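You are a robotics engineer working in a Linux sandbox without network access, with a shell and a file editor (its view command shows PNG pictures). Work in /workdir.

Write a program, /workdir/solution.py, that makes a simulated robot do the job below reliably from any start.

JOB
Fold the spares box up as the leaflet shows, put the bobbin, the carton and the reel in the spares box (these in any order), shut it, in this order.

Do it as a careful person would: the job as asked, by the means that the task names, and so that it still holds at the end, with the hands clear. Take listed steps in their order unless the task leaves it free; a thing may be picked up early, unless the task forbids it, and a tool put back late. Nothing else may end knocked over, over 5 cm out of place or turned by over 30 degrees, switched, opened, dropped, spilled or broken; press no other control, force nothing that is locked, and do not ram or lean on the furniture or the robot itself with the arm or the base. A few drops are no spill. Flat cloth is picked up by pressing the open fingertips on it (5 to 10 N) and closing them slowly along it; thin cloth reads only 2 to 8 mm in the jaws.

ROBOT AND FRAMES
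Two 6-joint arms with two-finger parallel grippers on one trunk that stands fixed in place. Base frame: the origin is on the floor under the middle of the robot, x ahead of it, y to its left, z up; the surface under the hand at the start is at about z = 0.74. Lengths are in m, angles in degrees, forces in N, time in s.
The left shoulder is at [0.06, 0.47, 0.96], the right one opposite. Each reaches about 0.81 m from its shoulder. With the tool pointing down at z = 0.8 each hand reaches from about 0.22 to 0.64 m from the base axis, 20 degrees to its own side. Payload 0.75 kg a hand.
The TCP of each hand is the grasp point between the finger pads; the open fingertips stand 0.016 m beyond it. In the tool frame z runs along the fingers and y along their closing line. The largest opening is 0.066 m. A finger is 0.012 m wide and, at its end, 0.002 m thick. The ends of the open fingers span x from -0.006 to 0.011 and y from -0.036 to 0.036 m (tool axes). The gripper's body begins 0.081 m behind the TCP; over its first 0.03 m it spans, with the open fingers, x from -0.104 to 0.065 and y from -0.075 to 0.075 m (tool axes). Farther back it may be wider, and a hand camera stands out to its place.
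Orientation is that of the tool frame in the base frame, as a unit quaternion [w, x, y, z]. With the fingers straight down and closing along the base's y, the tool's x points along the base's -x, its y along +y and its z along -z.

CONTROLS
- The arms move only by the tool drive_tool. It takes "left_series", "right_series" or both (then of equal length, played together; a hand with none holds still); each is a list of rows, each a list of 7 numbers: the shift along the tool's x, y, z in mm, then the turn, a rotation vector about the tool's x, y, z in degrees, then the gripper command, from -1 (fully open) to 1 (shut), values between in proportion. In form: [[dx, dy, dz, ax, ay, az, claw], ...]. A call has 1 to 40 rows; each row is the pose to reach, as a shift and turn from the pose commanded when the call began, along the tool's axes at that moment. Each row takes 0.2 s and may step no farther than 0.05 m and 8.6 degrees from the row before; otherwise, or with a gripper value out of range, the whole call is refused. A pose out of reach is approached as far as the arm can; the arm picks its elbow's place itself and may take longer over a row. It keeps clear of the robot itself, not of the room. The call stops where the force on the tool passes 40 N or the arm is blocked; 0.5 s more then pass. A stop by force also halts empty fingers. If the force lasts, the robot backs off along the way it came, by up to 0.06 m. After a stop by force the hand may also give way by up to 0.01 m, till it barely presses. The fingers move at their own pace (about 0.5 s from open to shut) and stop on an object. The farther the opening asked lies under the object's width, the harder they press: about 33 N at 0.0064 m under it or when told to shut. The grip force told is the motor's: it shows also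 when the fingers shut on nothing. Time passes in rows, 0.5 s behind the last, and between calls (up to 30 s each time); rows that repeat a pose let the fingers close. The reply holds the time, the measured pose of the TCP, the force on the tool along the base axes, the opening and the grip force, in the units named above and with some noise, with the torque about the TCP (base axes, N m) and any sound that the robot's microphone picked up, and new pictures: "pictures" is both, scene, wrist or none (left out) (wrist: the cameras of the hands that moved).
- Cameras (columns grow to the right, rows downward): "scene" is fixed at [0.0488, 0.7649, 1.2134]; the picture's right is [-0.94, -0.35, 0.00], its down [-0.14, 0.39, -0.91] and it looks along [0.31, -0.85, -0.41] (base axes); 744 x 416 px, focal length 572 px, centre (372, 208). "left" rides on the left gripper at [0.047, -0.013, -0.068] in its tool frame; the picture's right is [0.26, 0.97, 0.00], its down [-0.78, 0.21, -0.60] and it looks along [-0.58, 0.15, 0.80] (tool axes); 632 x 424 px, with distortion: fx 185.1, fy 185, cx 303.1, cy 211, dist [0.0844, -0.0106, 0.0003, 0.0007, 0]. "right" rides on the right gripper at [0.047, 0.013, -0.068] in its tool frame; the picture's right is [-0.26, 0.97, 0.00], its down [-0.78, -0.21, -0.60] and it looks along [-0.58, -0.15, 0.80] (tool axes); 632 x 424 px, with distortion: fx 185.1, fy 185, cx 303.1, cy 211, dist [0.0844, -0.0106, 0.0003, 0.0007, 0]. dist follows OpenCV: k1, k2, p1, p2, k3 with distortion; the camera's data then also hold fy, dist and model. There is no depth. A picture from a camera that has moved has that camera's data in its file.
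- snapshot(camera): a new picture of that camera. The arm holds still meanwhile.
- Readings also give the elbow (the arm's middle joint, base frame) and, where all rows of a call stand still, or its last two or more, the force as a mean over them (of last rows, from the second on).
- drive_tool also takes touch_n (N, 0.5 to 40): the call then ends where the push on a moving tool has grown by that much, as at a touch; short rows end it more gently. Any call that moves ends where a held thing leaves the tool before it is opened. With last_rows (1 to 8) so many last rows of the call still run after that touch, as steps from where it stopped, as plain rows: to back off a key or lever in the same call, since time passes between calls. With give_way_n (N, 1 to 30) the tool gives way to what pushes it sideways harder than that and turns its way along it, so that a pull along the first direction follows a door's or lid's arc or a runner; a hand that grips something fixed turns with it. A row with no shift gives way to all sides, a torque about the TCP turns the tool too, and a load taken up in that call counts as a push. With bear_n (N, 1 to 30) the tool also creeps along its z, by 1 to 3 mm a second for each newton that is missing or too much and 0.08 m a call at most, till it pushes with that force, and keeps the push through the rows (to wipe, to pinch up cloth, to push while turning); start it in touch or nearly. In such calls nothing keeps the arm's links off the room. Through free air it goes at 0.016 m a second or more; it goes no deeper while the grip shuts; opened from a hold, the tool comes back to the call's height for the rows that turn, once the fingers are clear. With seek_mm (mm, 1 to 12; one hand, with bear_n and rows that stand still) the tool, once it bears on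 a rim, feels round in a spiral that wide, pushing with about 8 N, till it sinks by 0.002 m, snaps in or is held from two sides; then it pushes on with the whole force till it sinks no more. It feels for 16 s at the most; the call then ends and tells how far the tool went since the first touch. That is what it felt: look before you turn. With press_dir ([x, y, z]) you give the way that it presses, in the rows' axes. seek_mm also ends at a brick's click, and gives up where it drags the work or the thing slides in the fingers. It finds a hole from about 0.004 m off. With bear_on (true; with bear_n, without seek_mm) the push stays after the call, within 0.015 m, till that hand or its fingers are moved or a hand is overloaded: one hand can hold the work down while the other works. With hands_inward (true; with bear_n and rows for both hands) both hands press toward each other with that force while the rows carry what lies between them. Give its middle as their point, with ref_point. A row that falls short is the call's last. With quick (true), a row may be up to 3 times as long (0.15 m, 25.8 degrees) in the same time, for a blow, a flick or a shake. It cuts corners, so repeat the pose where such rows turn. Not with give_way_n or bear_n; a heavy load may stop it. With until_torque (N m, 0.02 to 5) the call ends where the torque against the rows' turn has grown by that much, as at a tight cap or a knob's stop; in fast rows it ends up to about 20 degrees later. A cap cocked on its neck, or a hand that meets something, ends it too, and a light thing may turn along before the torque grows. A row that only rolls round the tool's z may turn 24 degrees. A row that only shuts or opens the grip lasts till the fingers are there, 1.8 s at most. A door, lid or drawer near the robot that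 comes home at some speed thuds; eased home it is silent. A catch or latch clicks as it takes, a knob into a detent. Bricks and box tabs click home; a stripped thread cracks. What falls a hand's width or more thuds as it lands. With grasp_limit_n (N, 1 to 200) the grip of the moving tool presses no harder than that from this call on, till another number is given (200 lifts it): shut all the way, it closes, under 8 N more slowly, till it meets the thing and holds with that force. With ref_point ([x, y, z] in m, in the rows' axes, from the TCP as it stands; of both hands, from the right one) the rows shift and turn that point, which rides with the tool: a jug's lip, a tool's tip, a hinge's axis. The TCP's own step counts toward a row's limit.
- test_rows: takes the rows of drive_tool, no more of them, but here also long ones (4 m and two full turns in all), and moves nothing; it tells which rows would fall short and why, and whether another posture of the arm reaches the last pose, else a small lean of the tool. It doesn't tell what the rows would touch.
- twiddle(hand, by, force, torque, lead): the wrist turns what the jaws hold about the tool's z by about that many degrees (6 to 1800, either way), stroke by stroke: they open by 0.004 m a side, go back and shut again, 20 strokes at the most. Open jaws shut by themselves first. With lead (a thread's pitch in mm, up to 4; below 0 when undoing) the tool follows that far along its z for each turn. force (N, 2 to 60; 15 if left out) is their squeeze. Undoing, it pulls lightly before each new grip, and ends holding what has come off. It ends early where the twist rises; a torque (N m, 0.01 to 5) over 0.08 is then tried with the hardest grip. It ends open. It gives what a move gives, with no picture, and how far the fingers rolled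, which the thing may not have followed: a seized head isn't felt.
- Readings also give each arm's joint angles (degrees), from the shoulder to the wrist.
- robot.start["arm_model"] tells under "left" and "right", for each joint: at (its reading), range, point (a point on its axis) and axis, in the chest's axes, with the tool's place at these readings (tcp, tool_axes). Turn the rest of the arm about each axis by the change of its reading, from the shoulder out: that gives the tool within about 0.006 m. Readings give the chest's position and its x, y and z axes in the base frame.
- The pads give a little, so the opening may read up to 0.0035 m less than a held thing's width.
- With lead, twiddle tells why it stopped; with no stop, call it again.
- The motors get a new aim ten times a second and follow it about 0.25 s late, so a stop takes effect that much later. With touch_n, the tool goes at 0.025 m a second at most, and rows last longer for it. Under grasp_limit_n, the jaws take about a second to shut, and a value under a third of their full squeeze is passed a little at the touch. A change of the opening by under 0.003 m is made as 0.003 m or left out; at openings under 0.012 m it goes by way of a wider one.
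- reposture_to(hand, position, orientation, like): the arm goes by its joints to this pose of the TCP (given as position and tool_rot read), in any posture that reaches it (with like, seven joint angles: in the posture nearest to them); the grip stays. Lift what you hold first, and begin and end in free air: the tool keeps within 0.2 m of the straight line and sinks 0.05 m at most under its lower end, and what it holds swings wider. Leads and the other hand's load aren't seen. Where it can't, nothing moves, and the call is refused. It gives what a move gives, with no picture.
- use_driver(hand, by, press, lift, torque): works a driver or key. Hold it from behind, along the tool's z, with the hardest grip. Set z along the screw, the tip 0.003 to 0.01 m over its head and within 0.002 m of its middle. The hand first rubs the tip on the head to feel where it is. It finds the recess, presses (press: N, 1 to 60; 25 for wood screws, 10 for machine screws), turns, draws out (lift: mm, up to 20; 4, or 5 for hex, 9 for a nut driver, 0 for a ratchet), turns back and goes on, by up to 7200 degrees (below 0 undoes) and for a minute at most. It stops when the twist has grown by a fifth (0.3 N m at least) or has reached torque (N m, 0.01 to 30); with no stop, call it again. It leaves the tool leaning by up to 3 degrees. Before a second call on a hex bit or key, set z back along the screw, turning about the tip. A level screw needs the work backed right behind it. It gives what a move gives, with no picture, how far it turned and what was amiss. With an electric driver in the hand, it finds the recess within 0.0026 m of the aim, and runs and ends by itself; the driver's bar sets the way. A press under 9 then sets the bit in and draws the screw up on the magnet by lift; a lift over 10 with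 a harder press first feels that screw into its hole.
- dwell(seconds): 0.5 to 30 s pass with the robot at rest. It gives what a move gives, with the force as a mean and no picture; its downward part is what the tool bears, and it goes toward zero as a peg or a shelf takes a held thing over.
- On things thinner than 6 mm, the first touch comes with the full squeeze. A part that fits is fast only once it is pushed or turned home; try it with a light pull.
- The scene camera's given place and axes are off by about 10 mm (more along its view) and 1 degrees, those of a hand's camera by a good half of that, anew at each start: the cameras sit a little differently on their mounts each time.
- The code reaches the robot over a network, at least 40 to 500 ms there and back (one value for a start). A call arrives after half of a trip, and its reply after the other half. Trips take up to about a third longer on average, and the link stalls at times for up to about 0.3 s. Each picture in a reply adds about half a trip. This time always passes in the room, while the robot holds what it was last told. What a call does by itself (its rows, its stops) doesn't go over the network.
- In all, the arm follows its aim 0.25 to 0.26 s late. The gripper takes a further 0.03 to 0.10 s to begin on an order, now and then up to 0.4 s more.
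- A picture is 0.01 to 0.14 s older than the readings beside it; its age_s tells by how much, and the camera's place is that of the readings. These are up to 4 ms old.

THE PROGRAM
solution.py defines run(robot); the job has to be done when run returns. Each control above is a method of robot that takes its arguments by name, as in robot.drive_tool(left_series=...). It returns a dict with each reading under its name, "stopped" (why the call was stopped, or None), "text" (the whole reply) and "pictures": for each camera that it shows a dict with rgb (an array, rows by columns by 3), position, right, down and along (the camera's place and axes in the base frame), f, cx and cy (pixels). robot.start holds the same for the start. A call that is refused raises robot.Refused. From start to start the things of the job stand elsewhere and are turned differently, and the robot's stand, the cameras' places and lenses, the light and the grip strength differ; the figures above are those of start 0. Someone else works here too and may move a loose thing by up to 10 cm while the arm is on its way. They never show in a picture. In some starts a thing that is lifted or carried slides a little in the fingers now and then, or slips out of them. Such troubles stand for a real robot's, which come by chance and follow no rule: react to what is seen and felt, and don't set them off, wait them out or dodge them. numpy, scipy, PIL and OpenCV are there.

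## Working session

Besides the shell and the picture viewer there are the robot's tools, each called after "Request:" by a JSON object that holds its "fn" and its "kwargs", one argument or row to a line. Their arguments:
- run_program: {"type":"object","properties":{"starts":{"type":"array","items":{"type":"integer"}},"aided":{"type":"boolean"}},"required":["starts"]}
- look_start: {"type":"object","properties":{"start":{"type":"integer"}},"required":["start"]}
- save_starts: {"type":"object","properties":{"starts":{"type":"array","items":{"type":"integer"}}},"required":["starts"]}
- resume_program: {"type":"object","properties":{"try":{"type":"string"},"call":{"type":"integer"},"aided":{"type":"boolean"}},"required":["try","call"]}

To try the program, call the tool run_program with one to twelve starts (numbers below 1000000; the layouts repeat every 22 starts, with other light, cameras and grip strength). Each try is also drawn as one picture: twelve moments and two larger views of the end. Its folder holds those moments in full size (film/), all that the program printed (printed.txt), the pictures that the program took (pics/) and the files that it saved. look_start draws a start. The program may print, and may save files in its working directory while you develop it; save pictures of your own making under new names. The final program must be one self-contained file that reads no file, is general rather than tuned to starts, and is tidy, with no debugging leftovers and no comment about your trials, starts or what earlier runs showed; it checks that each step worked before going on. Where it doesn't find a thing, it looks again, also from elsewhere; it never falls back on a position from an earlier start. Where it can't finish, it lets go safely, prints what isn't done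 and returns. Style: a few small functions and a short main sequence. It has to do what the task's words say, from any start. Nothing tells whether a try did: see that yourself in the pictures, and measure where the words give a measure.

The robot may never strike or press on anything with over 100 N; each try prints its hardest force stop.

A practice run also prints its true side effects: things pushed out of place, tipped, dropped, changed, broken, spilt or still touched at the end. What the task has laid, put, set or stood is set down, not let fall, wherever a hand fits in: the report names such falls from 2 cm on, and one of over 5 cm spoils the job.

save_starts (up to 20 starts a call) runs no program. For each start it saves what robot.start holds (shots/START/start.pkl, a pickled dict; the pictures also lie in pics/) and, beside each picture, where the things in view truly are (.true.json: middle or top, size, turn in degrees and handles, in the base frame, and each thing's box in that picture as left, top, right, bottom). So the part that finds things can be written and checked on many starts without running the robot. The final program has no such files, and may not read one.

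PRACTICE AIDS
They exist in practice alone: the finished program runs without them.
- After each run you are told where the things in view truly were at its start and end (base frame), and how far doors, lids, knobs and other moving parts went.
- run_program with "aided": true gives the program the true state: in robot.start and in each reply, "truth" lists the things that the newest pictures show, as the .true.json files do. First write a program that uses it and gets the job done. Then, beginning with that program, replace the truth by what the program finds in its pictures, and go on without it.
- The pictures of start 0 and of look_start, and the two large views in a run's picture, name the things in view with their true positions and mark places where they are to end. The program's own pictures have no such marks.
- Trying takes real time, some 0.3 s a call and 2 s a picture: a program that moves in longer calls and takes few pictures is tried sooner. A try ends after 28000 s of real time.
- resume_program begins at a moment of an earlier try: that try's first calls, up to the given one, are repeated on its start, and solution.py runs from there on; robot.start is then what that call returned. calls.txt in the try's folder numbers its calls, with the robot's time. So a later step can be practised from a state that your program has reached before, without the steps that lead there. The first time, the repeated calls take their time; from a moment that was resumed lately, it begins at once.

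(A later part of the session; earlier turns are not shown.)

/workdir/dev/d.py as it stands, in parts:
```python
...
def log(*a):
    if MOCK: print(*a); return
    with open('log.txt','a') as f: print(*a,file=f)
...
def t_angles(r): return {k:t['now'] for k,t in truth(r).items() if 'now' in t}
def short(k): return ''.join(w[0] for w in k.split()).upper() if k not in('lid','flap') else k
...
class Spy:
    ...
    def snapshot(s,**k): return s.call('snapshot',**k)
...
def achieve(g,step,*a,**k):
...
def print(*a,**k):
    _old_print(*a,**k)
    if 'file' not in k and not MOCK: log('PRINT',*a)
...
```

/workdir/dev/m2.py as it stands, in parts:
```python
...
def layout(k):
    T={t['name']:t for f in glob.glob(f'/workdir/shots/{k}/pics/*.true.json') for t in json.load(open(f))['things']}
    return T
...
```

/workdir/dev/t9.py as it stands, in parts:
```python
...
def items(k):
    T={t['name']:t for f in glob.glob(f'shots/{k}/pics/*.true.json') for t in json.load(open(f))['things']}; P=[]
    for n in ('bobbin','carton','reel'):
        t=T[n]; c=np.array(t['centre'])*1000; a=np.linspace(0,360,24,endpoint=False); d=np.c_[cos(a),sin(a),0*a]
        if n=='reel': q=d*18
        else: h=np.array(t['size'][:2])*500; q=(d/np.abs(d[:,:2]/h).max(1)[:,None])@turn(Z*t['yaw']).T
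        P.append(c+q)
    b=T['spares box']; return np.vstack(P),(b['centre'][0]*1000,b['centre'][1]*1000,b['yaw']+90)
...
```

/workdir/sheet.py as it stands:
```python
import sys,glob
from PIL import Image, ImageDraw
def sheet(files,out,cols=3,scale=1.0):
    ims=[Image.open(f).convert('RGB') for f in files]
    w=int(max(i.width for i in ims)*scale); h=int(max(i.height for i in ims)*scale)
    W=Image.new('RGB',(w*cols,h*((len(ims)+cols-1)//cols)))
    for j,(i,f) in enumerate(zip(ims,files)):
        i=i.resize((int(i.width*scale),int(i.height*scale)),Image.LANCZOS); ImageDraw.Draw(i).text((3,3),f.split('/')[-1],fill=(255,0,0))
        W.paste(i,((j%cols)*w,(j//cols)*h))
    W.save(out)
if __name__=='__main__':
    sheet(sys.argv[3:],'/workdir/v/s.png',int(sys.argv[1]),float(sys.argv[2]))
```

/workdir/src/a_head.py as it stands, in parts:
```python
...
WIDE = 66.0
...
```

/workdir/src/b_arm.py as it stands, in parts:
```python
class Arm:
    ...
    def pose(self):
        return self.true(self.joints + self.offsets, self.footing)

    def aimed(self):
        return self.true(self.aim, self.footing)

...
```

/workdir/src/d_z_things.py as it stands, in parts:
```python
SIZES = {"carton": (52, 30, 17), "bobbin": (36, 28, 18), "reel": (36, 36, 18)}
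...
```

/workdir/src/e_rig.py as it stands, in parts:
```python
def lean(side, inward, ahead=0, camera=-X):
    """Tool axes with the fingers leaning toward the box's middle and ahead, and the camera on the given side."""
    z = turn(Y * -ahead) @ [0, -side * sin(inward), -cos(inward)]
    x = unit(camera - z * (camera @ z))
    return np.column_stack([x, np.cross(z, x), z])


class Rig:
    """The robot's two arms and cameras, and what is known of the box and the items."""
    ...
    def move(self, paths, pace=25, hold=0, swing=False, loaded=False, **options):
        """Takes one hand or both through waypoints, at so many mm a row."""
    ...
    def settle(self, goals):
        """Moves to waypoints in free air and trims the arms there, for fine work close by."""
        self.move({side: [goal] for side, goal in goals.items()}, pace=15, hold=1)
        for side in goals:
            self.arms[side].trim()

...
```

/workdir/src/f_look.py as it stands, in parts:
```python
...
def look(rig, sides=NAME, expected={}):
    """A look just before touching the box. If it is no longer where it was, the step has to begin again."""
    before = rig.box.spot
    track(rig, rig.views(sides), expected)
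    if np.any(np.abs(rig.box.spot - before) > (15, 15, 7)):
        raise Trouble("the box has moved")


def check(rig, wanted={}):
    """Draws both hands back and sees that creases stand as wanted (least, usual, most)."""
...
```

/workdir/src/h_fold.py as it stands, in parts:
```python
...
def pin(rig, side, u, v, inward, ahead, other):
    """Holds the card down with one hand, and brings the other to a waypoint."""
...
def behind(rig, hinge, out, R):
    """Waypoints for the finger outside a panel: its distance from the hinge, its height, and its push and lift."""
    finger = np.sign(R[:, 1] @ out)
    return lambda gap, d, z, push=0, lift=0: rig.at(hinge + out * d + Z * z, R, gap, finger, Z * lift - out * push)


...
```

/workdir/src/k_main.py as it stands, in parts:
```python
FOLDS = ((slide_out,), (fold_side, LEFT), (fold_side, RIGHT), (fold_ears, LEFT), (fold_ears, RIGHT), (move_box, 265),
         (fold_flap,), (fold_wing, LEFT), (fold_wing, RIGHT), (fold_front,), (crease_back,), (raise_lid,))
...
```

```bash
cd /workdir && cat dev/m4.py; cat dev/mock.py | head -80; cat dev/a7.py
```

```text
import sys,time; sys.path.insert(0,'/workdir/dev')
from m2 import *
def go(k):
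    ns,m,T=load(k); Box=ns['Box']; turn=ns['turn']; ints=ns['ints']; m.leaf=max(610,*(T[n]['centre'][0]*1000+50 for n in ns['SIZES']))
    m.items={n:(np.r_[np.array(T[n]['centre'][:2])*1000,740],turn([0,0,T[n]['yaw']*(n!='reel')])) for n in ns['SIZES']}
    ns['Rig'].views=lambda g,sides=0:[]; ns['search']=lambda *a:Box.lying(*m.pose); ns['calibrate']=lambda *a:(Box.lying(*m.pose),True)
    def track(g,v,e): g.box=g.box.folded({k:(a if a!=12 else 20 if k in g.box.angles else 0) for k,a in e.items()})
    ns['track']=track; ns['find_item']=lambda v,n:m.items[n]
    st={}; oread=ns['Arm'].read; out=[]
    def read(a,r):
        oread(a,r); w=ns['where']()
        if a.width<.1:
            a.width=8 if 'raise_lid' in w else 2 if 'grip_walls' in w else st['w'] if 'transfer' in w else 0
            if 'transfer' in w: m.items[st['n']]=(st['p'].goal[0]*[1,1,0]+[0,0,740],st['p'].goal[1])
    ns['Arm'].read=read; TR=ns['Transfer']
    def Transfer(rig,name,side,places):
        t=time.time(); p=TR(rig,name,side,places); st.update(p=p,n=name,w=ns['SIZES'][name][int(abs(p.grasp[1,1])>.7)]-1)
        g=p.goal[0] if p.goal[0][2]<741 else rig.box.local(p.goal[0])
        out.append(f"{name[:3]} w{st['w']+1} t{np.degrees(np.arcsin(p.grasp[2,0])):.0f}{'S'*int(abs(p.grasp[0,1]*p.grasp[1,1])>.1)} r{p.way}>({ints(g[:2])})"); return p
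    ns['Transfer']=Transfer
    if len(sys.argv)>2: exec(sys.argv[2])
    ns['run'](m); print(k,ints(m.pose),round(m.t),' | '.join(out),flush=True)
for k in eval(sys.argv[1]): go(k)
"""offline robot: follows rows exactly; reports clearances"""
import sys, pickle, numpy as np
from scipy.spatial import cKDTree
from scipy.spatial.transform import Rotation
def slab(x0,x1,y0,y1,z0,z1,d=7):
    g=np.stack(np.meshgrid(*[np.linspace(a,b,max(2,int(abs(b-a)/d)+1)) for a,b in((x0,x1),(y0,y1),(z0,z1))]),-1).reshape(-1,3)
    return g[(np.isclose(g,g.min(0))|np.isclose(g,g.max(0))).any(1)]
def gripper(side,gap):
    P=[]
    for d in range(0,86,5):
        w0,w1=-6-.4*min(d,63),6+.31*min(d,63)
        if d>70: w0,w1=-22,22
        for s in(1,-1): P.append(slab(w0,w1,s*gap/2,s*(gap/2+2+.36*min(d,75)),16-d,16-d))
    n=sum(map(len,P))
    P+=[slab(-25,25,-62,62,-69,-100),slab(-30,38,-62,62,-98,-101),slab(40,66,-13*side-10,-13*side+10,-71,-99),slab(-27,27,-27,27,-100,-215),slab(-110,-60,-21,21,-97,-150),slab(-70,-25,-12,12,-125,-140)]
    return np.vstack(P),n
class Refused(Exception): pass
class Mock:
    Refused=Refused
    def __init__(s,ns,start,pose,leaf=610,quiet=False):
        s.ns=ns; s.start=pickle.load(open(f'/workdir/shots/{start}/start.pkl','rb')); s.r=dict(s.start); s.t=0; s.leaf=leaf; s.pose=pose
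        s.arms={h:ns['Arm'](h,s.start) for h in (1,-1)}; s.q={h:a.joints.copy() for h,a in s.arms.items()}; s.cmd={h:a.told for h,a in s.arms.items()}; s.gap={1:66,-1:66}; s.rep=''; s.off={1:np.zeros(6),-1:np.zeros(6)}
    def cloud(s,h,q):
        a=s.arms[h]; p,R,_=a.forward(q); P,n=gripper(h,s.gap[h]); P=P@R.T+p
        Rm,t=np.eye(3),np.zeros(3); pts=[]
        for point,step in zip(a.points,s.ns['turn'](a.axes*(q-a.zero)[:,None])): pts.append(Rm@point+t); Rm,t=Rm@step,Rm@(point-step@point)+t
        fore=np.linspace(pts[2],pts[4],30); ring=slab(-20,20,-20,20,-20,20,20)
        return np.vstack([P,(fore[:,None]+ring).reshape(-1,3)]),n
    def drive_tool(s,left_series=None,right_series=None,**kw):
        turn=s.ns['turn']; ser={h:v for h,v in((1,left_series),(-1,right_series)) if v}; n=len(next(iter(ser.values()))); assert n<=40,n
        c0=dict(s.cmd); m=dict(hh=999,trunk=999,bench=999,leaf=999,dq=0,reach=0,q5=99,roll=0); bad=''
        for i in range(n):
            for h,v in ser.items():
                r=np.array(v[i]); pr=np.array(v[i-1]) if i else np.zeros(7); p0,R0=c0[h]
                da=s.ns['turn_of'](turn(pr[3:6]).T@turn(r[3:6]))
                if np.linalg.norm(r[:3]-pr[:3])>50 or np.linalg.norm(da)>8.6: bad+=f' STEP{i}'
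                assert -1<=r[6]<=1,r
                s.cmd[h]=p0+R0@r[:3],R0@turn(r[3:6]); a=s.arms[h]; q,ok=a.inverse(*s.cmd[h],s.q[h]); s.gap[h]=(1-r[6])*33
                if not ok: bad+=f' IK{h}:{i}'
                m['dq']=max(m['dq'],np.abs(q-s.q[h]).max()); s.q[h]=q; m['q5']=min(m['q5'],abs(q[4])); m['roll']=max(m['roll'],abs(q[5]))
                p,R=s.cmd[h]; m['reach']=max(m['reach'],np.linalg.norm(p-200*R[:,2]-a.points[1]))
            C={h:s.cloud(h,s.q[h]+s.off[h]) for h in(1,-1)}
            m['hh']=min(m['hh'],cKDTree(C[1][0]).query(C[-1][0],distance_upper_bound=80)[0].min())
            for h in ser:
                P,k=C[h]; m['trunk']=min(m['trunk'],np.maximum(P[:,0]-168,P[:,2]-840).min()); m['bench']=min(m['bench'],P[k:,2].min()-740)
                L=P[np.abs(P[:,1]-s.pose[1])<220]
                if len(L): m['leaf']=min(m['leaf'],((s.leaf-L[:,0])*.9+(L[:,2]-740)*.42).min())
        s.t+=n*.2+.7; lim=dict(hh=11,trunk=5,bench=22,leaf=11,q5=9)
        s.rep=bad+''.join(f' {k}={v:.0f}' for k,v in m.items() if (k in lim and v<lim[k]) or (k=='dq' and v>16) or (k=='reach' and v>578) or (k=='roll' and v>160))
        return s.reply()
    def reply(s):
        r=dict(s.r); r['stopped']=None; r['text']=''; r['time_s']=round(s.t,1); r['pictures']={}
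        for h,a in s.arms.items():
            p,R,_=a.forward(s.q[h]); x,y,z,w=Rotation.from_matrix(R).as_quat(); n=a.name
            r[n+'_position']=p/1000; r[n+'_tool_rot']=[w,x,y,z]; r[n+'_joint angles']=np.insert(s.q[h],2,0); r[n+'_gripper_width']=s.gap[h]/1000
        return r
    def dwell(s,seconds): s.t+=seconds; s.rep=''; return s.reply()
    def snapshot(s,camera): s.rep=''; return s.reply()
if __name__=='__main__':
    for pose in eval(sys.argv[1]):
        ns={'__name__':'sol'}; exec(open('/workdir/solution.py').read(),ns); ns['MOCK']=True; ns['Arm'].STIFFNESS=1e15; ns['Arm'].LAG=0; ns['Arm'].SAG=0; ns['DQ']={1:np.zeros(6),-1:np.zeros(6)}
        m=Mock(ns,20,pose); print('==',pose); ns['run'](m); print('time',round(m.t))
import sys; sys.path.insert(0,'dev')
exec(open('dev/v0.py').read())
ims=[]
for run in sys.argv[1:]:
    S,arms=load(run); vs=[view(s,arms) for s in S[:12]]
    C=np.array([np.where(v.plan(np.float32(v.inside&(v.colour.mean(2)>-1.2)))[...,None]>.99,v.plan(v.colour),np.nan) for v in vs])
    import warnings; warnings.simplefilter('ignore')
    med=np.nanmedian(C,0); im=np.nan_to_num(np.exp(med)*190).clip(0,255).astype(np.uint8)
    m=bench_map(vs); im2=im.copy(); im2[m<=0]//=3; im2[m>36,1]=255
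    E=bench_edge(m)
    im=np.hstack([im[::-1,::-1],im2[::-1,::-1]]).copy(); cv2.putText(im,run+f' {E:.0f}',(2,12),0,.45,(255,255,0)); ims.append(im)
    j=int((E+460)/4); print(run,E,'bench',np.nanmedian(med[60:120,j-8:j-3],(0,1)),'floor',np.nanmedian(med[50:90,j+4:j+12],(0,1)),'wall',np.nanmedian(med[110:130,j+4:j+12],(0,1)))
grid(ims,3)
```

```bash
cd /workdir && cat > dev/x4.py <<'P'
RESUME=['044_start21']
def both(rig,tag,pic=False):
    r=rig.robot.r
    log('      BOTH',tag,' '.join(f"{A.name[0]}:e{(rig.box.axes.T@(A.pose()[0]-A.aimed()[0])).round(1)} F{np.round(r[A.name+'_force'])}" for A in rig.arms.values()),{short(k):v for k,v in t_angles(r).items() if 'lid' in k or 'wing' in k or 'back wall' in k})
    if pic:
        for cam in ('scene','right'):
            cv2.imwrite(f'x_{tag}_{cam}.png',rig.robot.robot.snapshot(camera=cam)['pictures'][cam]['rgb'][...,::-1])
def fold_wing(rig, side):
    def leaning(tilt, ahead=0):
        return behind(rig, np.array([182, side * 72, 0]), side * Y, lean(side, tilt, ahead))
    r,gap=37,WIDE
    for k,(v,inw,ah) in enumerate(((14,24,10),(24,30,10))):
        pin(rig, -side, 182, v, inw, ah, leaning(10)(WIDE, 43, 60))
        finger=leaning(10); push=14
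        look(rig,[side],{'left wing':12})
        rig.settle({side: finger(gap, r + 6, 10)}); both(rig,'settle')
        rig.move({side: [finger(gap, r + 4, *point) for point in ((4,), (0,), (0, 0, -6))]}); both(rig,'down')
        rig.move({side: [finger(gap, r, 0, push, -5)]}); both(rig,f'push{k}',True)
        for zs in ((0,3,6),(10,14),(18,22),(26,30)):
            rig.move({side: [finger(gap, np.sqrt(r ** 2 - (0.85 * z) ** 2), z, push) for z in zs]}); both(rig,f'z{zs[-1]}_{k}',zs[-1]==30)
        rig.move({side: [finger(gap, r + 8, 33), finger(gap, r + 8, 55)]}); both(rig,'end')
        check(rig)
    raise SystemExit
def run(robot):
    rig=Rig(robot)
    try: achieve(rig,survey); [ ([achieve(rig,set_aside,n) for n in SIZES], achieve(rig,*((fold_wing,step[1]) if step[0].__name__=='fold_wing' else step))) for step in FOLDS]
    except SystemExit: pass
P
./b dev/d.py dev/x4.py
```

```text
(no output)
```

Request:
{"fn": "resume_program", "kwargs": {
  "try": "044_start21",
  "call": 187,
  "aided": true
}}

```text
start 21: the program ran to its end; ended at 369 s after 42 calls; force stops 0; side effects: none; picture: runs/046_start21/film.png
truly, at the start (base frame, m): spares box middle [0.381, 0.055, 0.741], turned -102.0 degrees; bobbin middle [0.604, 0.227, 0.749], turned 31.0 degrees; spares box inside top [0.383, 0.055, 0.743], turned -102.0 degrees; carton middle [0.48, 0.208, 0.748], turned 164.0 degrees; reel middle [0.336, -0.149, 0.749], turned 156.0 degrees; spares box right front ear middle [0.27, -0.022, 0.741], turned to -0.0 degrees (shut 90.0, open 0.0); spares box right side middle [0.36, -0.042, 0.741], turned to -0.0 degrees (shut 90.0, open 0.0); spares box front wall middle [0.294, 0.074, 0.741], turned to -0.0 degrees (shut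 90.0, open 0.0); spares box wall top middle [0.269, 0.079, 0.741], turned to -0.0 degrees (shut 90.0, open 0.0); spares box inner wall middle [0.244, 0.085, 0.741], turned to -0.0 degrees (shut 90.0, open 0.0); spares box left side middle [0.402, 0.152, 0.741], turned to -0.0 degrees (shut 90.0, open 0.0); spares box left back ear middle [0.489, 0.133, 0.741], turned to 0.0 degrees (shut 90.0, open 0.0); spares box right back ear middle [0.447, -0.06, 0.741], turned to 0.0 degrees (shut 90.0, open 0.0); spares box left front ear middle [0.312, 0.171, 0.741], turned to -0.0 degrees (shut 90.0, open 0.0); spares box back wall middle [0.468, 0.036, 0.741], turned to -0.0 degrees (shut 90.0, open 0.0); spares box left lid wing middle [0.572, 0.104, 0.741], turned to 0.0 degrees (shut 90.0, open 0.0)
truly, at the end (base frame, m): spares box middle [0.266, 0.027, 0.742], turned -89.0 degrees; bobbin middle [0.361, 0.28, 0.749], turned 46.0 degrees; spares box inside top [0.268, 0.027, 0.743], turned -89.0 degrees; carton middle [0.48, 0.208, 0.748], turned 164.0 degrees; reel middle [0.367, -0.191, 0.749], turned 156.0 degrees; spares box left side middle [0.264, 0.107, 0.764], turned to 80.3 degrees (shut 90.0, open 0.0); spares box right side middle [0.268, -0.053, 0.764], turned to 82.7 degrees (shut 90.0, open 0.0); spares box left back ear middle [0.328, 0.083, 0.768], turned to 90.6 degrees (shut 90.0, open 0.0); spares box right back ear middle [0.33, -0.026, 0.767], turned to 91.4 degrees (shut 90.0, open 0.0); spares box left front ear middle [0.198, 0.078, 0.768], turned to 82.0 degrees (shut 90.0, open 0.0); spares box right front ear middle [0.201, -0.026, 0.767], turned to 84.1 degrees (shut 90.0, open 0.0); spares box back wall middle [0.355, 0.029, 0.742],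 turned to -0.1 degrees (shut 90.0, open 0.0); spares box left lid wing middle [0.44, 0.117, 0.75], turned to 31.0 degrees (shut 90.0, open 0.0); spares box front wall middle [0.177, 0.025, 0.742], turned to 0.5 degrees (shut 90.0, open 0.0); spares box right lid wing middle [0.444, -0.058, 0.742], turned to 0.4 degrees (shut 90.0, open 0.0); spares box lid middle [0.439, 0.03, 0.741], turned to 0.1 degrees (shut 90.0, open 0.0)
truly, parts that move: spares box right front ear turns from 90 (shut) to 0 (open) degrees: -0 at the start, -8.6 to 155.9 on the way, 84.1 at the end; spares box right side turns from 90 (shut) to 0 (open) degrees: -0 at the start, -0 to 138.6 on the way, 82.7 at the end; spares box front wall turns from 90 (shut) to 0 (open) degrees: -0 at the start, -0.1 to 0.8 on the way, 0.5 at the end; spares box wall top turns from 90 (shut) to 0 (open) degrees: -0 at the start, -0 to -0 on the way, -0 at the end; spares box inner wall turns from 90 (shut) to 0 (open) degrees: -0 at the start, -0 to -0 on the way, -0 at the end; spares box left side turns from 90 (shut) to 0 (open) degrees: -0 at the start, -0.1 to 134.8 on the way, 80.3 at the end; spares box left back ear turns from 90 (shut) to 0 (open) degrees: 0 at the start, -1.1 to 152.8 on the way, 90.6 at the end; spares box right back ear turns from 90 (shut) to 0 (open) degrees: 0 at the start, -8.6 to 154 on the way, 91.4 at the end
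```

```bash
cd /workdir; cut -c1-190 runs/046*/log.txt | grep 'BOTH\|box\[\|see'; ls runs/046*/x_*
```

```text
  see [196] d[0 0 0] err[0.  0.4 0.1] 
  see [96] d[0 -1 0] err[-0.2 -0.1  0.2] LW:1/0
      BOTH settle l:e[ 3.3  4.2 -2. ] F[ 1. -1.  2.] r:e[-2.1  2.4 -0.1] F[-4. -5. 20.] {'lid': 0.1, 'LW': 0.5, 'RW': 0.4, 'BW': -0.1}
      BOTH down l:e[-1.6 -1.1 -0.5] F[-6.  5. 11.] r:e[-2.   2.3 -0.1] F[-4. -4. 18.] {'LW': 0.5, 'lid': 0.1, 'RW': 0.4, 'BW': -0.1}
      BOTH push0 l:e[-2.2 -1.2 -0.6] F[-3. 20.  6.] r:e[-1.8  1.9 -0.2] F[-7. -8. 23.] {'LW': 0.4, 'lid': 0.1, 'RW': 0.4, 'BW': -0.1}
      BOTH z6_0 l:e[-2.4 -0.5 -6.5] F[  2.  13. -13.] r:e[-1.8  1.8 -0.1] F[-10. -12.  25.] {'LW': 0.7, 'lid': 0.1, 'RW': 0.4, 'BW': -0.1}
      BOTH z14_0 l:e[ -4.6   2.2 -13.7] F[  1.  15. -14.] r:e[-1.8  1.8  0.1] F[ -9. -12.  24.] {'LW': 0.7, 'lid': 0.1, 'RW': 0.4, 'BW': -0.1}
      BOTH z22_0 l:e[ -4.9   6.6 -19.7] F[  1.  16. -15.] r:e[-1.6  1.6  0. ] F[ -8. -13.  23.] {'LW': 0.7, 'lid': 0.1, 'RW': 0.4, 'BW': -0.1}
199 t343 fold_wing l:e[-2 9 -21]F[1 19 -11]w66.0 box[4 -3 -1]  
      BOTH z30_0 l:e[ -2.2   9.3 -21.5] F[  0.  20. -11.] r:e[ 1.4 -1.2 -0. ] F[ -8. -15.  24.] {'lid': 0.1, 'LW': 0.7, 'RW': 0.4, 'BW': -0.1}
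200 t345 fold_wing l:e[-4 -2 -4]F[-1 0 -4]w66.0 box[4 -3 -1]  
      BOTH end l:e[-3.6 -2.3 -4.1] F[-1.  0. -4.] r:e[ 1.4 -1.  -0.1] F[-4. -8. 22.] {'lid': 0.1, 'LW': 0.7, 'RW': 0.4, 'BW': -0.1}
201 t347 fly<park l:e[-3 -2 -3]F[0 0 -4]w66.0 r:e[-1 3 -7]F[0 -1 -5]w0.0 box[3 -3 -1]  
202 t349 fly<park l:e[-2 -1 2]F[7 -5 -2]w66.0 r:e[-1 -1 2]F[5 5 -3]w65.7 box[3 -3 -1]  
  see [246] d[2 -2 0] err[-0.6  0.7  0.1] 
  see [220] d[1 0 0] err[-0.   0.8  0.2] 
  see [95] d[0 -1 0] err[0.3 0.2 0.2] LW:1/1
      BOTH settle l:e[ 1.5  2.4 -1.7] F[ 2. -1.  3.] r:e[ 0.1  0.9 -0.1] F[-4. -3. 20.] {'LW': 0.7, 'lid': 0.1, 'RW': 0.4, 'BW': -0.1}
      BOTH down l:e[-0.1  0.5 -0.5] F[-9.  6.  9.] r:e[ 0.2  0.9 -0.1] F[-3. -4. 19.] {'LW': 0.7, 'lid': 0.1, 'RW': 0.4, 'BW': -0.1}
      BOTH push1 l:e[ 0.1 -0.7 -0.6] F[-9. 20.  8.] r:e[ 0.3  0.8 -0.2] F[-6. -6. 22.] {'LW': 0.6, 'lid': 0.1, 'RW': 0.4, 'BW': -0.1}
      BOTH z6_1 l:e[-0.3 -0.3 -5.2] F[ 2. 12. -4.] r:e[ 0.2  0.8 -0.2] F[-6. -7. 23.] {'LW': 3.4, 'lid': 0.1, 'RW': 0.4, 'BW': -0.1}
      BOTH z14_1 l:e[-0.4  0.6 -7.7] F[ 6. 11. -6.] r:e[ 0.2  0.8 -0.2] F[-6. -6. 21.] {'LW': 12.1, 'lid': 0.1, 'RW': 0.4, 'BW': -0.1}
      BOTH z22_1 l:e[-0.4 -0.2 -4.3] F[ 0. 12. -4.] r:e[ 0.2  0.8 -0.2] F[-5. -6. 21.] {'LW': 31.0, 'lid': 0.1, 'RW': 0.4, 'BW': -0.1}
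      BOTH z30_1 l:e[ -3.9 -10.    1.4] F[ 0.  5. -4.] r:e[ 0.2  0.8 -0.1] F[-4. -4. 20.] {'lid': 0.1, 'LW': 65.1, 'RW': 0.4, 'BW': -0.1}
      BOTH end l:e[ 0.8  0.2 -6. ] F[ 0.  1. -4.] r:e[ 0.2  0.9 -0.1] F[-3. -4. 20.] {'lid': 0.1, 'RW': 0.4, 'LW': 31.0, 'BW': -0.1}
  see [183] d[-1 1 0] err[-0.6  1.2  0.1] LW:1/31
runs/046_start21/x_push0_right.png
runs/046_start21/x_push0_scene.png
runs/046_start21/x_push1_right.png
runs/046_start21/x_push1_scene.png
runs/046_start21/x_z30_0_right.png
runs/046_start21/x_z30_0_scene.png
runs/046_start21/x_z30_1_right.png
runs/046_start21/x_z30_1_scene.png
```

```bash
cd /workdir && python3 sheet.py 2 1 runs/046_start21/x_push0_scene.png runs/046_start21/x_z30_0_scene.png runs/046_start21/x_z30_0_right.png runs/046_start21/x_z30_1_scene.png
```

```text
(no output)
```

View /workdir/v/s.png

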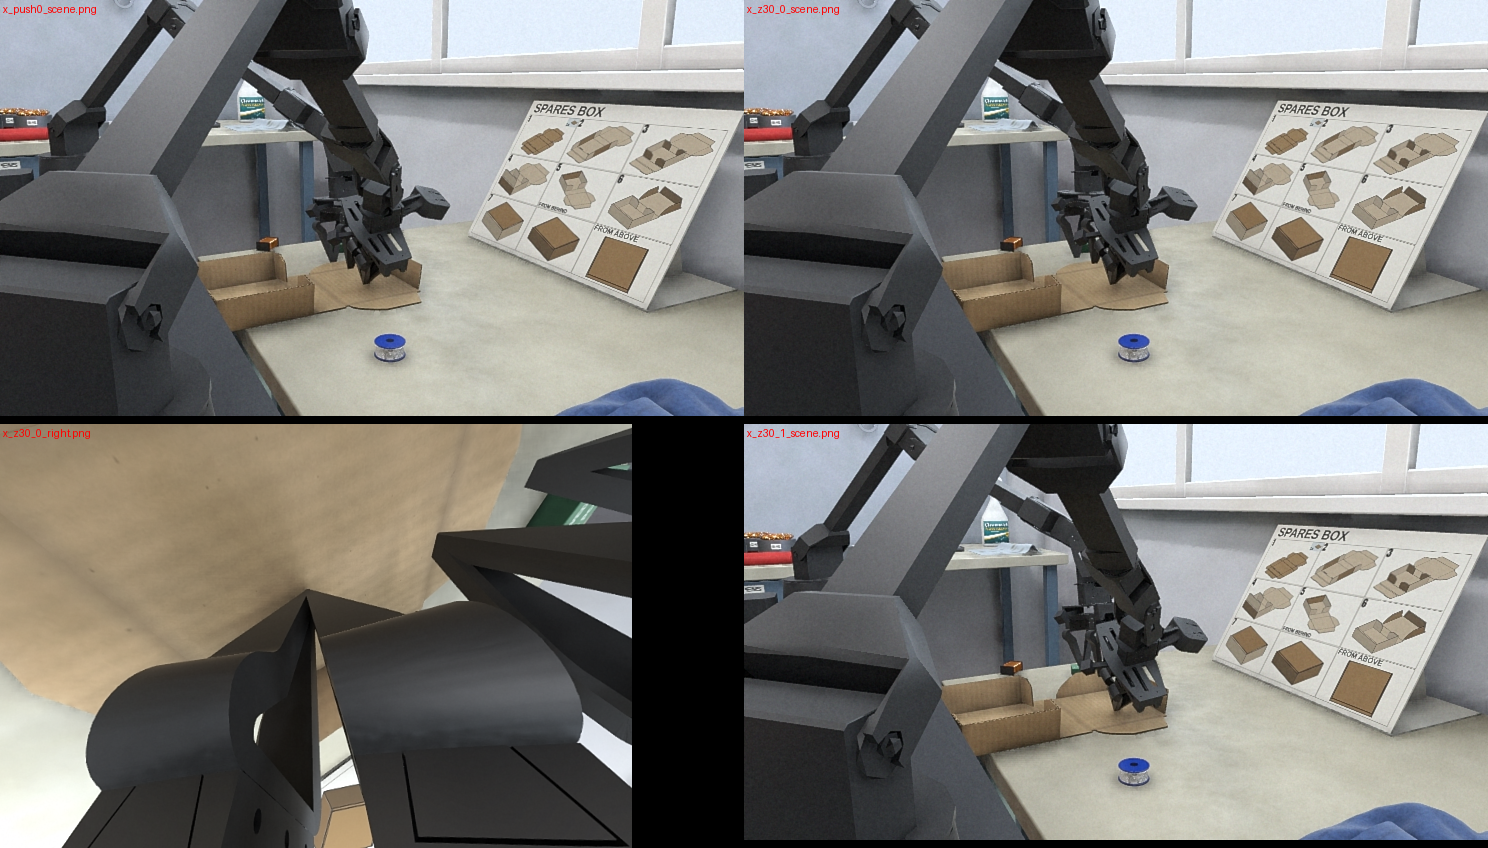

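```bash
cd /workdir && sed -i 's/P+=\[slab(-25,25,-62,62,-69,-100),slab(-30,38,-62,62,-98,-101)/P+=[slab(-25,25,-62,62,-69,-100),slab(-25,25,-75,75,-81,-104),slab(-30,38,-62,62,-98,-101)/' dev/mock.py && cat dev/m2.py && ./b dev/d.py && time python3 dev/m4.py "[21]"
```

```text
import sys; sys.path.insert(0,'/workdir/dev')
from mock import *
import json,glob
def layout(k):
    T={t['name']:t for f in glob.glob(f'/workdir/shots/{k}/pics/*.true.json') for t in json.load(open(f))['things']}
    return T
def load(k,leaf=610):
    ns={'__name__':'sol'}; exec(open('/workdir/solution.py').read(),ns); ns['MOCK']=True; A=ns['Arm']; A.STIFFNESS=1e15; A.LAG=0; A.SAG=0
    T=layout(k); b=T['spares box']; pose=(b['centre'][0]*1000,b['centre'][1]*1000,b['yaw']+90)
    m=Mock(ns,k,pose,leaf); return ns,m,T
if __name__=='__main__':
    for k in eval(sys.argv[1]):
        ns,m,T=load(k); print('==',k,np.round(m.pose)); Box=ns['Box']; m.leaf=max(610,*(T[n]['centre'][0]*1000+50 for n in ns['SIZES']))
        ns['Rig'].views=lambda g,sides=0:[]; ns['search']=lambda *a:Box.lying(*m.pose); ns['calibrate']=lambda *a:(Box.lying(*m.pose),True)
        def track(g,v,e): g.box=g.box.folded({k:(a if a!=12 else 20 if k in g.box.angles else 0) for k,a in e.items()})
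        ns['track']=track; m.items={n:(np.r_[np.array(T[n]['centre'][:2])*1000,740],ns['turn']([0,0,T[n]['yaw']])) for n in ns['SIZES']}
        ns['find_item']=lambda v,n:m.items[n]
        old=ns['choose_spot']; spots=[]
        def cs(g,xs,need=None,*a,**kw):
            need=need or (lambda i,b:12); s=old(g,xs,need,*a,**kw); it=ns['item_cloud'](g,ns['SIZES']); b=Box.lying(*s)
            spots.append(ns['ints'](s)+' /%.0f,%.0f'%(min(12,ns['room'](it,b,-164,272 if len(spots)<2 else 248,-78,78),ns['room'](it,b,-68,68,-100,100)),need(it,b))); return s
        ns['choose_spot']=cs
        oread=ns['Arm'].read
        def read(a,r):
            oread(a,r); w=ns['where']()
            if a.width<.1: a.width=8 if 'raise_lid' in w else 2 if 'grip_walls' in w else 29 if 'pick' in w or 'pack' in w or 'bring' in w else 0
        ns['Arm'].read=read
        if len(sys.argv)>2: exec(sys.argv[2])
        ns['run'](m); print('time',round(m.t),spots)
96 grip_walls<move_box [1, -1]  hh=3
97 carry<move_box [1, -1]  hh=3
98 release_walls<move_box [1, -1]  hh=3
119 settle<lift_edge [1]  hh=11
120 lift_edge<fold_wing [1]  hh=8
121 lift_edge<fold_wing [1]  hh=6
122 lift_edge<fold_wing [1]  hh=4
123 lift_edge<fold_wing [1]  hh=10
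136 settle<lift_edge [-1]  hh=11
137 lift_edge<fold_wing [-1]  hh=8
138 lift_edge<fold_wing [-1]  hh=6
139 lift_edge<fold_wing [-1]  hh=4
140 lift_edge<fold_wing [-1]  hh=10
151 grip_walls<fold_front [1, -1]  hh=3
152 carry<fold_front [1, -1]  hh=3
153 rock<fold_front [1, -1]  hh=3
155 rock<fold_front [1, -1]  hh=3
156 release_walls<fold_front [1]  hh=3
178 grip_walls<crease_back [1, -1]  hh=3
179 carry<crease_back [1, -1]  hh=3
180 rock<crease_back [1, -1]  hh=3
182 rock<crease_back [1, -1]  hh=3
183 carry<crease_back [1, -1]  hh=3
184 release_walls<crease_back [1, -1]  hh=3
The box is folded, filled and shut.
21 381 55 -12 579 bob w28 t-12 r0>(368 275) | ree w36 t0S r0>(368 -190) | car w30 t-24 r1>(27 26) | bob w28 t0 r1>(-27 26) | ree w36 t0S r1>(0 -35)
real	0m50.187s
user	0m49.995s
sys	0m0.104s
```

```bash
cd /workdir && sed -n '/== shut/,$p' runs/044_start21/log.txt | cut -c1-190 | grep -v 'item '; for f in runs/04[123]*/log.txt; do if grep -q '== shut' $f; then echo $f; sed -n '/== shut/,$p' $f | cut -c1-190 | grep -v 'item ' | head -28; fi; done | tail -62
```

```text
== shut  (resume at 420) spot 360 30 2
421 t719 fly<shut l:e[-1 1 0]F[-8 3 2]w0.0 r:e[1 0 0]F[-2 -7 2]w0.0  
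  see [182] d[-1 1 0] err[-1.3  0.6  0.3] 
424 t721 settle<shut r:e[3 1 2]F[-1 -6 2]w0.0  
425 t722 shut r:e[2 2 0]F[-3 1 16]w0.0  
426 t725 shut l:e[-1 2 -11]F[11 -7 -4]w0.0 BW=60 
427 t726 shut l:e[2 1 -8]F[11 -8 -2]w0.0 lid=18 BW=67 
428 t728 shut l:e[1 0 -5]F[10 -7 -2]w0.0 BW=86 
429 t729 shut l:e[5 3 -1]F[10 -5 -1]w0.0 lid=32 BW=91 
430 t730 shut l:e[5 4 0]F[8 -5 -1]w0.0 lid=49 
431 t731 shut l:e[5 4 0]F[8 -4 0]w0.0 r:e[-1 0 -3]F[0 1 7]w0.0 lid=52 flap=74 
432 t732 shut l:e[7 3 3]F[9 -5 1]w0.0 r:e[-2 -1 -3]F[-5 -6 15]w0.0 flap=91 
433 t733 shut l:e[5 1 5]F[6 -2 6]w0.0 r:e[-2 -1 -2]F[2 9 10]w0.0 lid=58 
434 t734 shut l:e[2 1 0]F[5 -2 8]w0.0 r:e[-2 -1 -3]F[2 9 6]w0.0 lid=72 
435 t735 shut l:e[6 1 5]F[4 2 17]w0.0 r:e[-4 -4 -5]F[-1 4 6]w0.0 BW=88 
436 t737 shut r:e[-6 5 -1]F[-8 -8 3]w0.0 flap=88 lid=75 
437 t739 shut l:e[10 0 11]F[3 -1 2]w0.0 r:e[-4 7 33]F[1 2 0]w0.0 flap=85 lid=78 WT=94 BW=85 IW=85 stopped in row 6 (right hand): the force on the tool passed its limit at 50 N (the readings 
PRINT Went wrong: shut: stopped in row 6 (right hand): the force on the tool passed its limit at 50 N (the readings are from after the stop); the commanded pose is now the measured one
438 t741 let_go l:e[-2 3 -3]F[6 -6 -3]w0.0 flap=70 lid=74 
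439 t743 let_go r:e[0 -2 -3]F[4 7 -3]w0.0 lid=59 BW=77 
440 t745 fly<park l:e[0 1 0]F[6 -6 -2]w65.4 r:e[1 -1 0]F[5 6 -2]w66.0 box[2 -2 3] RBE=89 lid=42 bobbin=(330,55,752,4,0) carton=(378,56,751,-176,0) reel=(358,0,752,160,0) 
  see [248, 338, 342, 342] d[4 -1 3] err[1.3 0.2 0.1] lid:32/42 WT:81/94
443 t750 fly<shut l:e[-1 2 2]F[-8 2 2]w0.0 r:e[0 -2 1]F[0 3 3]w0.0  
  see [155] d[2 1 0] err[ 3.4  1.2 -0.2] WT:81/94 IW:98/85
446 t752 settle<shut r:e[2 1 1]F[-3 -6 2]w0.0 box[-3 -1 0]  
447 t754 shut r:e[2 0 0]F[-2 4 16]w0.0 box[-3 -1 0]  
448 t756 shut l:e[-1 1 -1]F[-10 6 2]w0.0 box[-3 -2 0] BW=49 
449 t757 shut l:e[-2 2 -6]F[11 -6 -3]w0.0 box[-3 -2 0] BW=54 
450 t759 shut l:e[-1 1 -4]F[9 -7 -3]w0.0 box[-3 -2 0] lid=48 BW=68 
451 t760 shut l:e[1 2 -2]F[7 -6 -2]w0.0 box[-3 -2 0] lid=54 BW=77 
452 t761 shut l:e[0 2 -1]F[6 -5 -3]w0.0 box[-3 -1 0] lid=60 BW=84 
453 t762 shut l:e[2 2 2]F[8 -5 -2]w0.0 r:e[2 -2 -1]F[-1 -2 9]w0.0 box[-5 -3 1] flap=78 BW=81 
454 t763 shut l:e[5 1 4]F[9 -5 0]w0.0 r:e[3 -2 -2]F[-2 -3 12]w0.0 box[-5 -3 1] flap=94 bobbin=(328,52,752,5,0) 
455 t764 shut l:e[2 -1 7]F[5 -1 5]w0.0 r:e[2 -2 -1]F[6 10 8]w0.0 box[-5 -3 1] flap=100 
456 t766 shut l:e[-4 0 -4]F[2 -2 3]w0.0 r:e[0 -3 -1]F[2 6 10]w0.0 box[-5 -3 1] lid=82 BW=86 
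457 t767 shut l:e[-5 2 -7]F[3 -3 4]w0.0 r:e[-1 -3 0]F[0 2 9]w0.0 box[-5 -3 1] flap=89 lid=90 
458 t769 shut r:e[-2 0 -1]F[-3 -8 1]w0.0 box[-5 -3 1]  
459 t772 shut l:e[-3 2 -4]F[3 0 8]w0.0 r:e[1 -6 -7]F[-1 2 11]w0.0 box[-5 -3 1] flap=84 lid=96 
460 t777 wait<shut box[-5 -3 1]  
461 t779 shut l:e[-2 1 -2]F[-1 1 -4]w0.0 box[-5 -4 1]  
462 t781 shut r:e[1 -2 -5]F[-1 -1 -4]w0.0 box[-5 -3 1]  
463 t786 wait<shut box[-5 -3 1]  
464 t788 fly<park l:e[0 1 -3]F[5 -3 -2]w65.7 r:e[-2 0 -2]F[6 4 -3]w66.0 box[-5 -3 1]  
  see [173] d[-3 -3 2] err[1.8 0.6 0.2] lid:93/96 WT:81/94 BW:92/88
PRINT The box is folded, filled and shut.
367 t584 wait<shut box[1 -6 -3]  
368 t586 shut l:e[0 1 -2]F[0 0 -3]w0.0 box[1 -6 -3]  
369 t588 shut r:e[1 -1 -2]F[0 -1 -4]w0.0 box[1 -6 -3]  
370 t594 wait<shut box[1 -6 -3]  
371 t596 fly<park l:e[-1 1 -1]F[4 -4 -3]w65.8 r:e[0 0 -1]F[6 5 -2]w65.5 box[1 -6 -3]  
  see [390] d[1 -6 -3] err[-0.9 -0.2 -0. ] lid:91/94 BW:89/89 WT:96/81
runs/041_start12/log.txt
== shut (resume at 386) spot 362 32 2
387 t643 fly<shut l:e[1 2 -1]F[-9 1 2]w0.0 r:e[2 1 1]F[-2 -6 1]w0.0 box[2 0 0]  
  see [219] d[-2 1 1] err[-4.   0.8  0.4] WT:104/82
390 t646 shut l:e[3 2 3]F[-3 2 -1]w0.0 r:e[4 -3 -9]F[-2 -3 8]w0.0 box[-10 -21 -5]  
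391 t648 shut l:e[-1 4 -9]F[9 -5 -3]w0.0 box[-11 -21 -5] BW=62 
392 t649 shut l:e[-1 3 -7]F[8 -5 -3]w0.0 box[-35 -26 3] BW=59 
393 t651 shut l:e[0 5 -6]F[7 -5 -4]w0.0 box[-54 -39 8]  
394 t652 shut l:e[0 4 -5]F[5 -4 -3]w0.0 box[-66 -48 11]  
395 t653 shut l:e[0 5 -5]F[6 -5 -3]w0.0 r:e[1 -11 -22]F[-2 -4 -1]w0.0 box[-72 -53 13]  
396 t654 shut l:e[0 4 -4]F[5 -4 -3]w0.0 r:e[1 -9 -19]F[-4 -7 1]w0.0 box[-81 -70 21] tilt2 BW=49 
397 t655 shut l:e[-3 2 -1]F[0 0 2]w0.0 r:e[0 -12 -25]F[4 8 -4]w0.0 box[-83 -76 21]  
398 t656 shut l:e[-4 4 -8]F[1 -1 3]w0.0 r:e[0 -13 -25]F[5 7 -3]w0.0 box[-83 -76 21]  
399 t657 shut l:e[-5 6 -10]F[1 1 4]w0.0 r:e[0 -13 -26]F[2 7 -2]w0.0 box[-83 -76 21]  
400 t660 shut r:e[0 1 2]F[-5 -6 0]w0.0 box[-83 -76 21] flap=93 
401 t662 shut l:e[-5 5 -9]F[2 1 5]w0.0 r:e[0 -7 -13]F[0 2 3]w0.0 box[-85 -79 22] BW=44 flap=98 
402 t668 wait<shut box[-85 -80 22]  
403 t670 shut l:e[0 3 -2]F[1 -1 -3]w0.0 box[-83 -80 20] flap=69 
404 t672 shut r:e[3 -1 -5]F[0 0 -4]w0.0 box[-83 -80 20]  
405 t678 wait<shut box[-83 -80 19]  
406 t680 fly<park l:e[0 4 -2]F[5 -3 -3]w66.0 r:e[-2 0 -3]F[5 5 -3]w66.0 box[-81 -86 17] BW=47 
  see [8, 59] d[0 -52 23] err[81.3 33.7  6.2] lid:58/16 flap:19/69 BW:59/47 WT:104/82
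PRINT Went wrong: shut: the back wall stands at 59 degrees
409 t684 fly<park l:e[1 5 -2]F[3 -6 -2]w66.0 r:e[1 0 1]F[-8 0 0]w66.0 box[-81 -34 -7]  
  see [45, 69] d[-21 -14 -7] err[59.8 20.1 -0.4] flap:19/69 lid:60/16 BW:61/46 WT:104/82
PRINT Went wrong: shut: a pose is out of the right arm's reach
PRINT Not done: shut: a pose is out of the right arm's reach
runs/041_start5/log.txt
== shut (resume at 431) spot 362 36 2
432 t739 fly<shut l:e[1 -1 -2]F[-7 2 1]w0.0 r:e[-1 1 3]F[-2 -7 2]w0.0  
  see [229] d[0 0 0] err[-0.9  0.   0.2] 
435 t742 shut l:e[3 0 2]F[-8 6 0]w0.0 r:e[5 -1 0]F[-3 -3 15]w0.0 box[1 -9 -5] BW=59 
436 t743 shut l:e[-1 0 -10]F[10 -7 -4]w0.0 box[1 -9 -5] lid=20 BW=71 
437 t745 shut l:e[1 1 -8]F[9 -6 -4]w0.0 box[1 -9 -5] BW=88 
438 t746 shut l:e[4 2 -4]F[8 -5 -1]w0.0 box[1 -9 -5] lid=37 BW=91 
439 t748 shut l:e[3 1 -1]F[8 -4 -1]w0.0 box[0 -9 -5] lid=52 
440 t749 shut l:e[8 2 5]F[9 -4 3]w0.0 r:e[3 -1 0]F[-2 -4 8]w0.0 box[1 -9 -4] flap=84 lid=47 
441 t750 shut l:e[10 2 6]F[9 -5 3]w0.0 r:e[4 0 -1]F[-4 -7 14]w0.0 box[1 -9 -4] flap=105 
442 t751 shut l:e[3 -1 6]F[5 -1 7]w0.0 r:e[2 -1 -1]F[2 7 9]w0.0 box[-2 -7 -2] lid=56 
443 t752 shut l:e[-1 -1 -3]F[4 0 8]w0.0 r:e[1 -1 0]F[3 7 9]w0.0 box[-2 -7 -2] lid=75 
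444 t753 shut l:e[-4 1 -9]F[3 -2 4]w0.0 r:e[-1 -1 -1]F[0 5 6]w0.0 box[-2 -7 -2] flap=91 lid=89 
445 t756 shut r:e[0 0 1]F[-3 -8 0]w0.0 box[-2 -7 -2]  
446 t759 shut l:e[-2 1 -5]F[2 2 11]w0.0 r:e[1 -5 -7]F[0 2 10]w0.0 box[-2 -7 -2] flap=87 lid=93 
447 t764 wait<shut box[-2 -7 -2]  
448 t766 shut l:e[1 0 -5]F[1 0 -4]w0.0 box[-2 -7 -2]  
449 t768 shut r:e[1 -1 -1]F[-1 -1 -4]w0.0 box[-2 -7 -2] BW=87 
450 t774 wait<shut box[-2 -7 -2]  
451 t776 fly<park l:e[1 3 -2]F[5 -5 -3]w66.1 r:e[-1 1 0]F[7 6 -3]w66.1 box[-2 -7 -2]  
  see [237] d[-2 -7 -2] err[0.3 0.4 0.1] lid:99/95 BW:89/87
PRINT Went wrong: shut: the flap stands at 32 degrees
454 t779 fly<park l:e[2 1 0]F[-4 4 1]w66.1 r:e[0 1 -1]F[7 6 -2]w66.1  
  see [258] d[0 0 0] err[ 0.3  0.6 -0. ] 
457 t782 fly<shut l:e[0 -2 -1]F[-8 2 1]w0.0 r:e[-1 1 1]F[-2 -8 2]w0.0  
  see [170] d[-1 0 0] err[-0.7  0.5 -0.1] flap:32/85
460 t786 shut l:e[2 -2 7]F[-9 5 2]w0.0 r:e[4 0 0]F[-1 1 14]w0.0  
461 t787 shut l:e[-1 1 -12]F[10 -6 -4]w0.0  
```

```bash
cd /workdir && cat dev/v0.py | head -40; python3 - <<'P'
import sys; sys.path.insert(0,'dev')
from m2 import layout
for k in range(22):
    T=layout(k); print(k,' '.join(f"{n[:6]}({T[n]['centre'][0]*1000:.0f},{T[n]['centre'][1]*1000:.0f},{T[n]['yaw']+(90 if n=='spares box' else 0):.0f})" for n in ('spares box','carton','bobbin','reel')))
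P
```

```text
import sys,pickle,json,glob,time,os
from PIL import Image
for f in ('a_head','b_arm','c_box','d_view','d_z_things'): exec(open(f'/workdir/src/{f}.py').read())
np.set_printoptions(precision=2, suppress=True, linewidth=170)
def draw(v,box,scale=1,extra=None):
    im=np.uint8(np.clip((np.exp(v.log)-8),0,255)).copy()
    im=cv2.resize(im,None,fx=scale,fy=scale,interpolation=cv2.INTER_CUBIC if scale>1 else cv2.INTER_AREA)
    for b,col in ((extra,(0,255,255)),(box,(255,0,0))):
        if b is None: continue
        for p in b.solids().values():
            h=v.hull(p)
            if len(h): cv2.polylines(im,[np.int32(((v.pixels(h)+.5)*scale-.5)*16)],True,col,1,cv2.LINE_AA,4)
    return im
def grid(ims,cols,out='/workdir/v/s.png'):
    ims=list(ims)+[ims[0]*0]*(-len(ims)%cols)
    Image.fromarray(np.vstack([np.hstack(ims[i:i+cols]) for i in range(0,len(ims),cols)])).save(out)
def t_things(sh): return {t['name'].replace('spares box ','').replace('lid wing','wing').replace('lid flap','flap'):t for t in sh['truth'][::-1]}
def t_box(T):
    a=[];b=[]
    for k,p in (('left side',(0,76.3)),('right side',(0,-76.3)),('front wall',(-66.4,0)),('back wall',(66.6,0))):
        if k in T: a.append(p); b.append(T[k]['pivot'][:2])
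    if len(a)<2: return None
    a=np.array(a); b=np.array(b)*1000; A=a-a.mean(0); Bb=b-b.mean(0)
    yaw=np.degrees(np.arctan2((A[:,0]*Bb[:,1]-A[:,1]*Bb[:,0]).sum(),(A*Bb).sum())); B=turn(Z*yaw)
    return Box.lying(*(b.mean(0)-B[:2,:2]@a.mean(0)),yaw,{k:t['now'] for k,t in T.items() if 'now' in t})
def load(run):
    d=glob.glob(f'/workdir/runs/{run}*')[0]; S=pickle.load(open(d+'/shots.pkl','rb')); st=pickle.load(open(d+'/start.pkl','rb'))
    arms={h:Arm(h,st) for h in NAME}; fs=sorted(glob.glob(d+'/pics/*.png')); fs=[f for f in fs if not os.path.basename(f).startswith('000')][-len(S):]
    for h in NAME:
        c=[s for s in S if s['side']==h][-1]; arms[h].correct(c['cal'] if len(c['cal'])==3 else np.zeros((3,6))); arms[h].bench=c['bench']
    for s,f in zip(S,fs):
        assert NAME[s['side']] in f; s['file']=f
    return S,arms
def view(s,arms):
    a=arms[s['side']]; a.joints=s['joints']; v=View({**s['pic'],'rgb':np.array(Image.open(s['file']).convert('RGB'))},a)
    return v.balance(a.bench if a.bench is not None else v.bench_colour())
0 spares(295,66,-30) carton(437,208,-83) bobbin(475,286,149) reel(265,-218,119)
1 spares(328,-18,-19) carton(521,118,-159) bobbin(329,170,24) reel(379,-206,-42)
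2 spares(360,13,1) carton(403,210,58) bobbin(309,202,137) reel(351,-172,-29)
3 spares(345,43,-18) carton(584,186,76) bobbin(458,176,-7) reel(403,-158,-66)
4 spares(265,-68,-4) carton(423,130,151) bobbin(509,70,-84) reel(365,-248,-153)
5 spares(301,76,-20) carton(511,257,-52) bobbin(317,292,-86) reel(408,-142,-59)
6 spares(280,-4,11) carton(493,234,-25) bobbin(313,243,45) reel(505,-159,-49)
7 spares(332,46,-31) carton(569,236,54) bobbin(398,233,-34) reel(337,-208,-116)
8 spares(314,-32,12) carton(441,169,125) bobbin(306,180,163) reel(357,-287,-64)
9 spares(320,-61,-15) carton(553,52,-173) bobbin(414,96,-72) reel(284,-242,171)
10 spares(263,95,24) carton(317,305,-167) bobbin(534,268,47) reel(368,-123,-18)
11 spares(362,-86,-16) carton(432,134,-72) bobbin(611,120,-8) reel(436,-312,69)
12 spares(367,123,6) carton(421,305,-142) bobbin(352,305,37) reel(425,-117,-97)
13 spares(355,-84,-6) carton(515,136,-115) bobbin(438,123,13) reel(342,-312,-130)
14 spares(351,-92,17) carton(426,119,-148) bobbin(591,86,-2) reel(279,-300,-116)
15 spares(371,-88,25) carton(591,139,-159) bobbin(420,95,-133) reel(294,-310,77)
16 spares(339,-63,4) carton(462,125,110) bobbin(278,89,62) reel(524,-244,94)
17 spares(317,-60,-5) carton(544,81,99) bobbin(404,136,82) reel(480,-227,0)
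18 spares(280,2,7) carton(331,231,24) bobbin(409,196,119) reel(361,-143,-103)
19 spares(382,25,21) carton(414,219,49) bobbin(583,206,79) reel(372,-188,-81)
20 spares(359,26,-11) carton(530,168,8) bobbin(453,191,-82) reel(463,-172,-161)
21 spares(381,55,-12) carton(480,208,164) bobbin(604,227,31) reel(336,-149,156)
```

```bash
cd /workdir && python3 dev/a7.py 044_start1 044_start3 044_start9 044_start11 044_start16 044_start21 038_start4 038_start14 041_start5 2>&1 | cut -c1-200
```

```text
044_start1 288.0 bench [0.   0.01 0.01] floor [-0.8  -0.77 -0.61] wall [-0.45 -0.44 -0.34]
044_start3 292.0 bench [-0. -0. -0.] floor [-0.68 -0.64 -0.48] wall [-0.22 -0.2  -0.08]
044_start9 188.0 bench [-0.01 -0.01 -0.02] floor [-0.7  -0.66 -0.52] wall [-0.22 -0.2  -0.1 ]
044_start11 184.0 bench [-0.01 -0.01 -0.01] floor [-0.79 -0.72 -0.57] wall [-0.35 -0.33 -0.23]
044_start16 188.0 bench [-0.07 -0.06 -0.06] floor [-0.76 -0.72 -0.58] wall [-0.29 -0.27 -0.14]
044_start21 284.0 bench [-0.09 -0.09 -0.1 ] floor [-0.8  -0.75 -0.56] wall [-0.52 -0.51 -0.42]
038_start4 180.0 bench [0.   0.02 0.02] floor [-0.6  -0.55 -0.43] wall [-0.21 -0.19 -0.09]
038_start14 184.0 bench [-0.03 -0.03 -0.02] floor [-0.71 -0.66 -0.5 ] wall [-0.25 -0.26 -0.18]
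041_start5 340.0 bench [-0.02 -0.02 -0.02] floor [-0.72 -0.7  -0.59] wall [-0.22 -0.21 -0.11]
```

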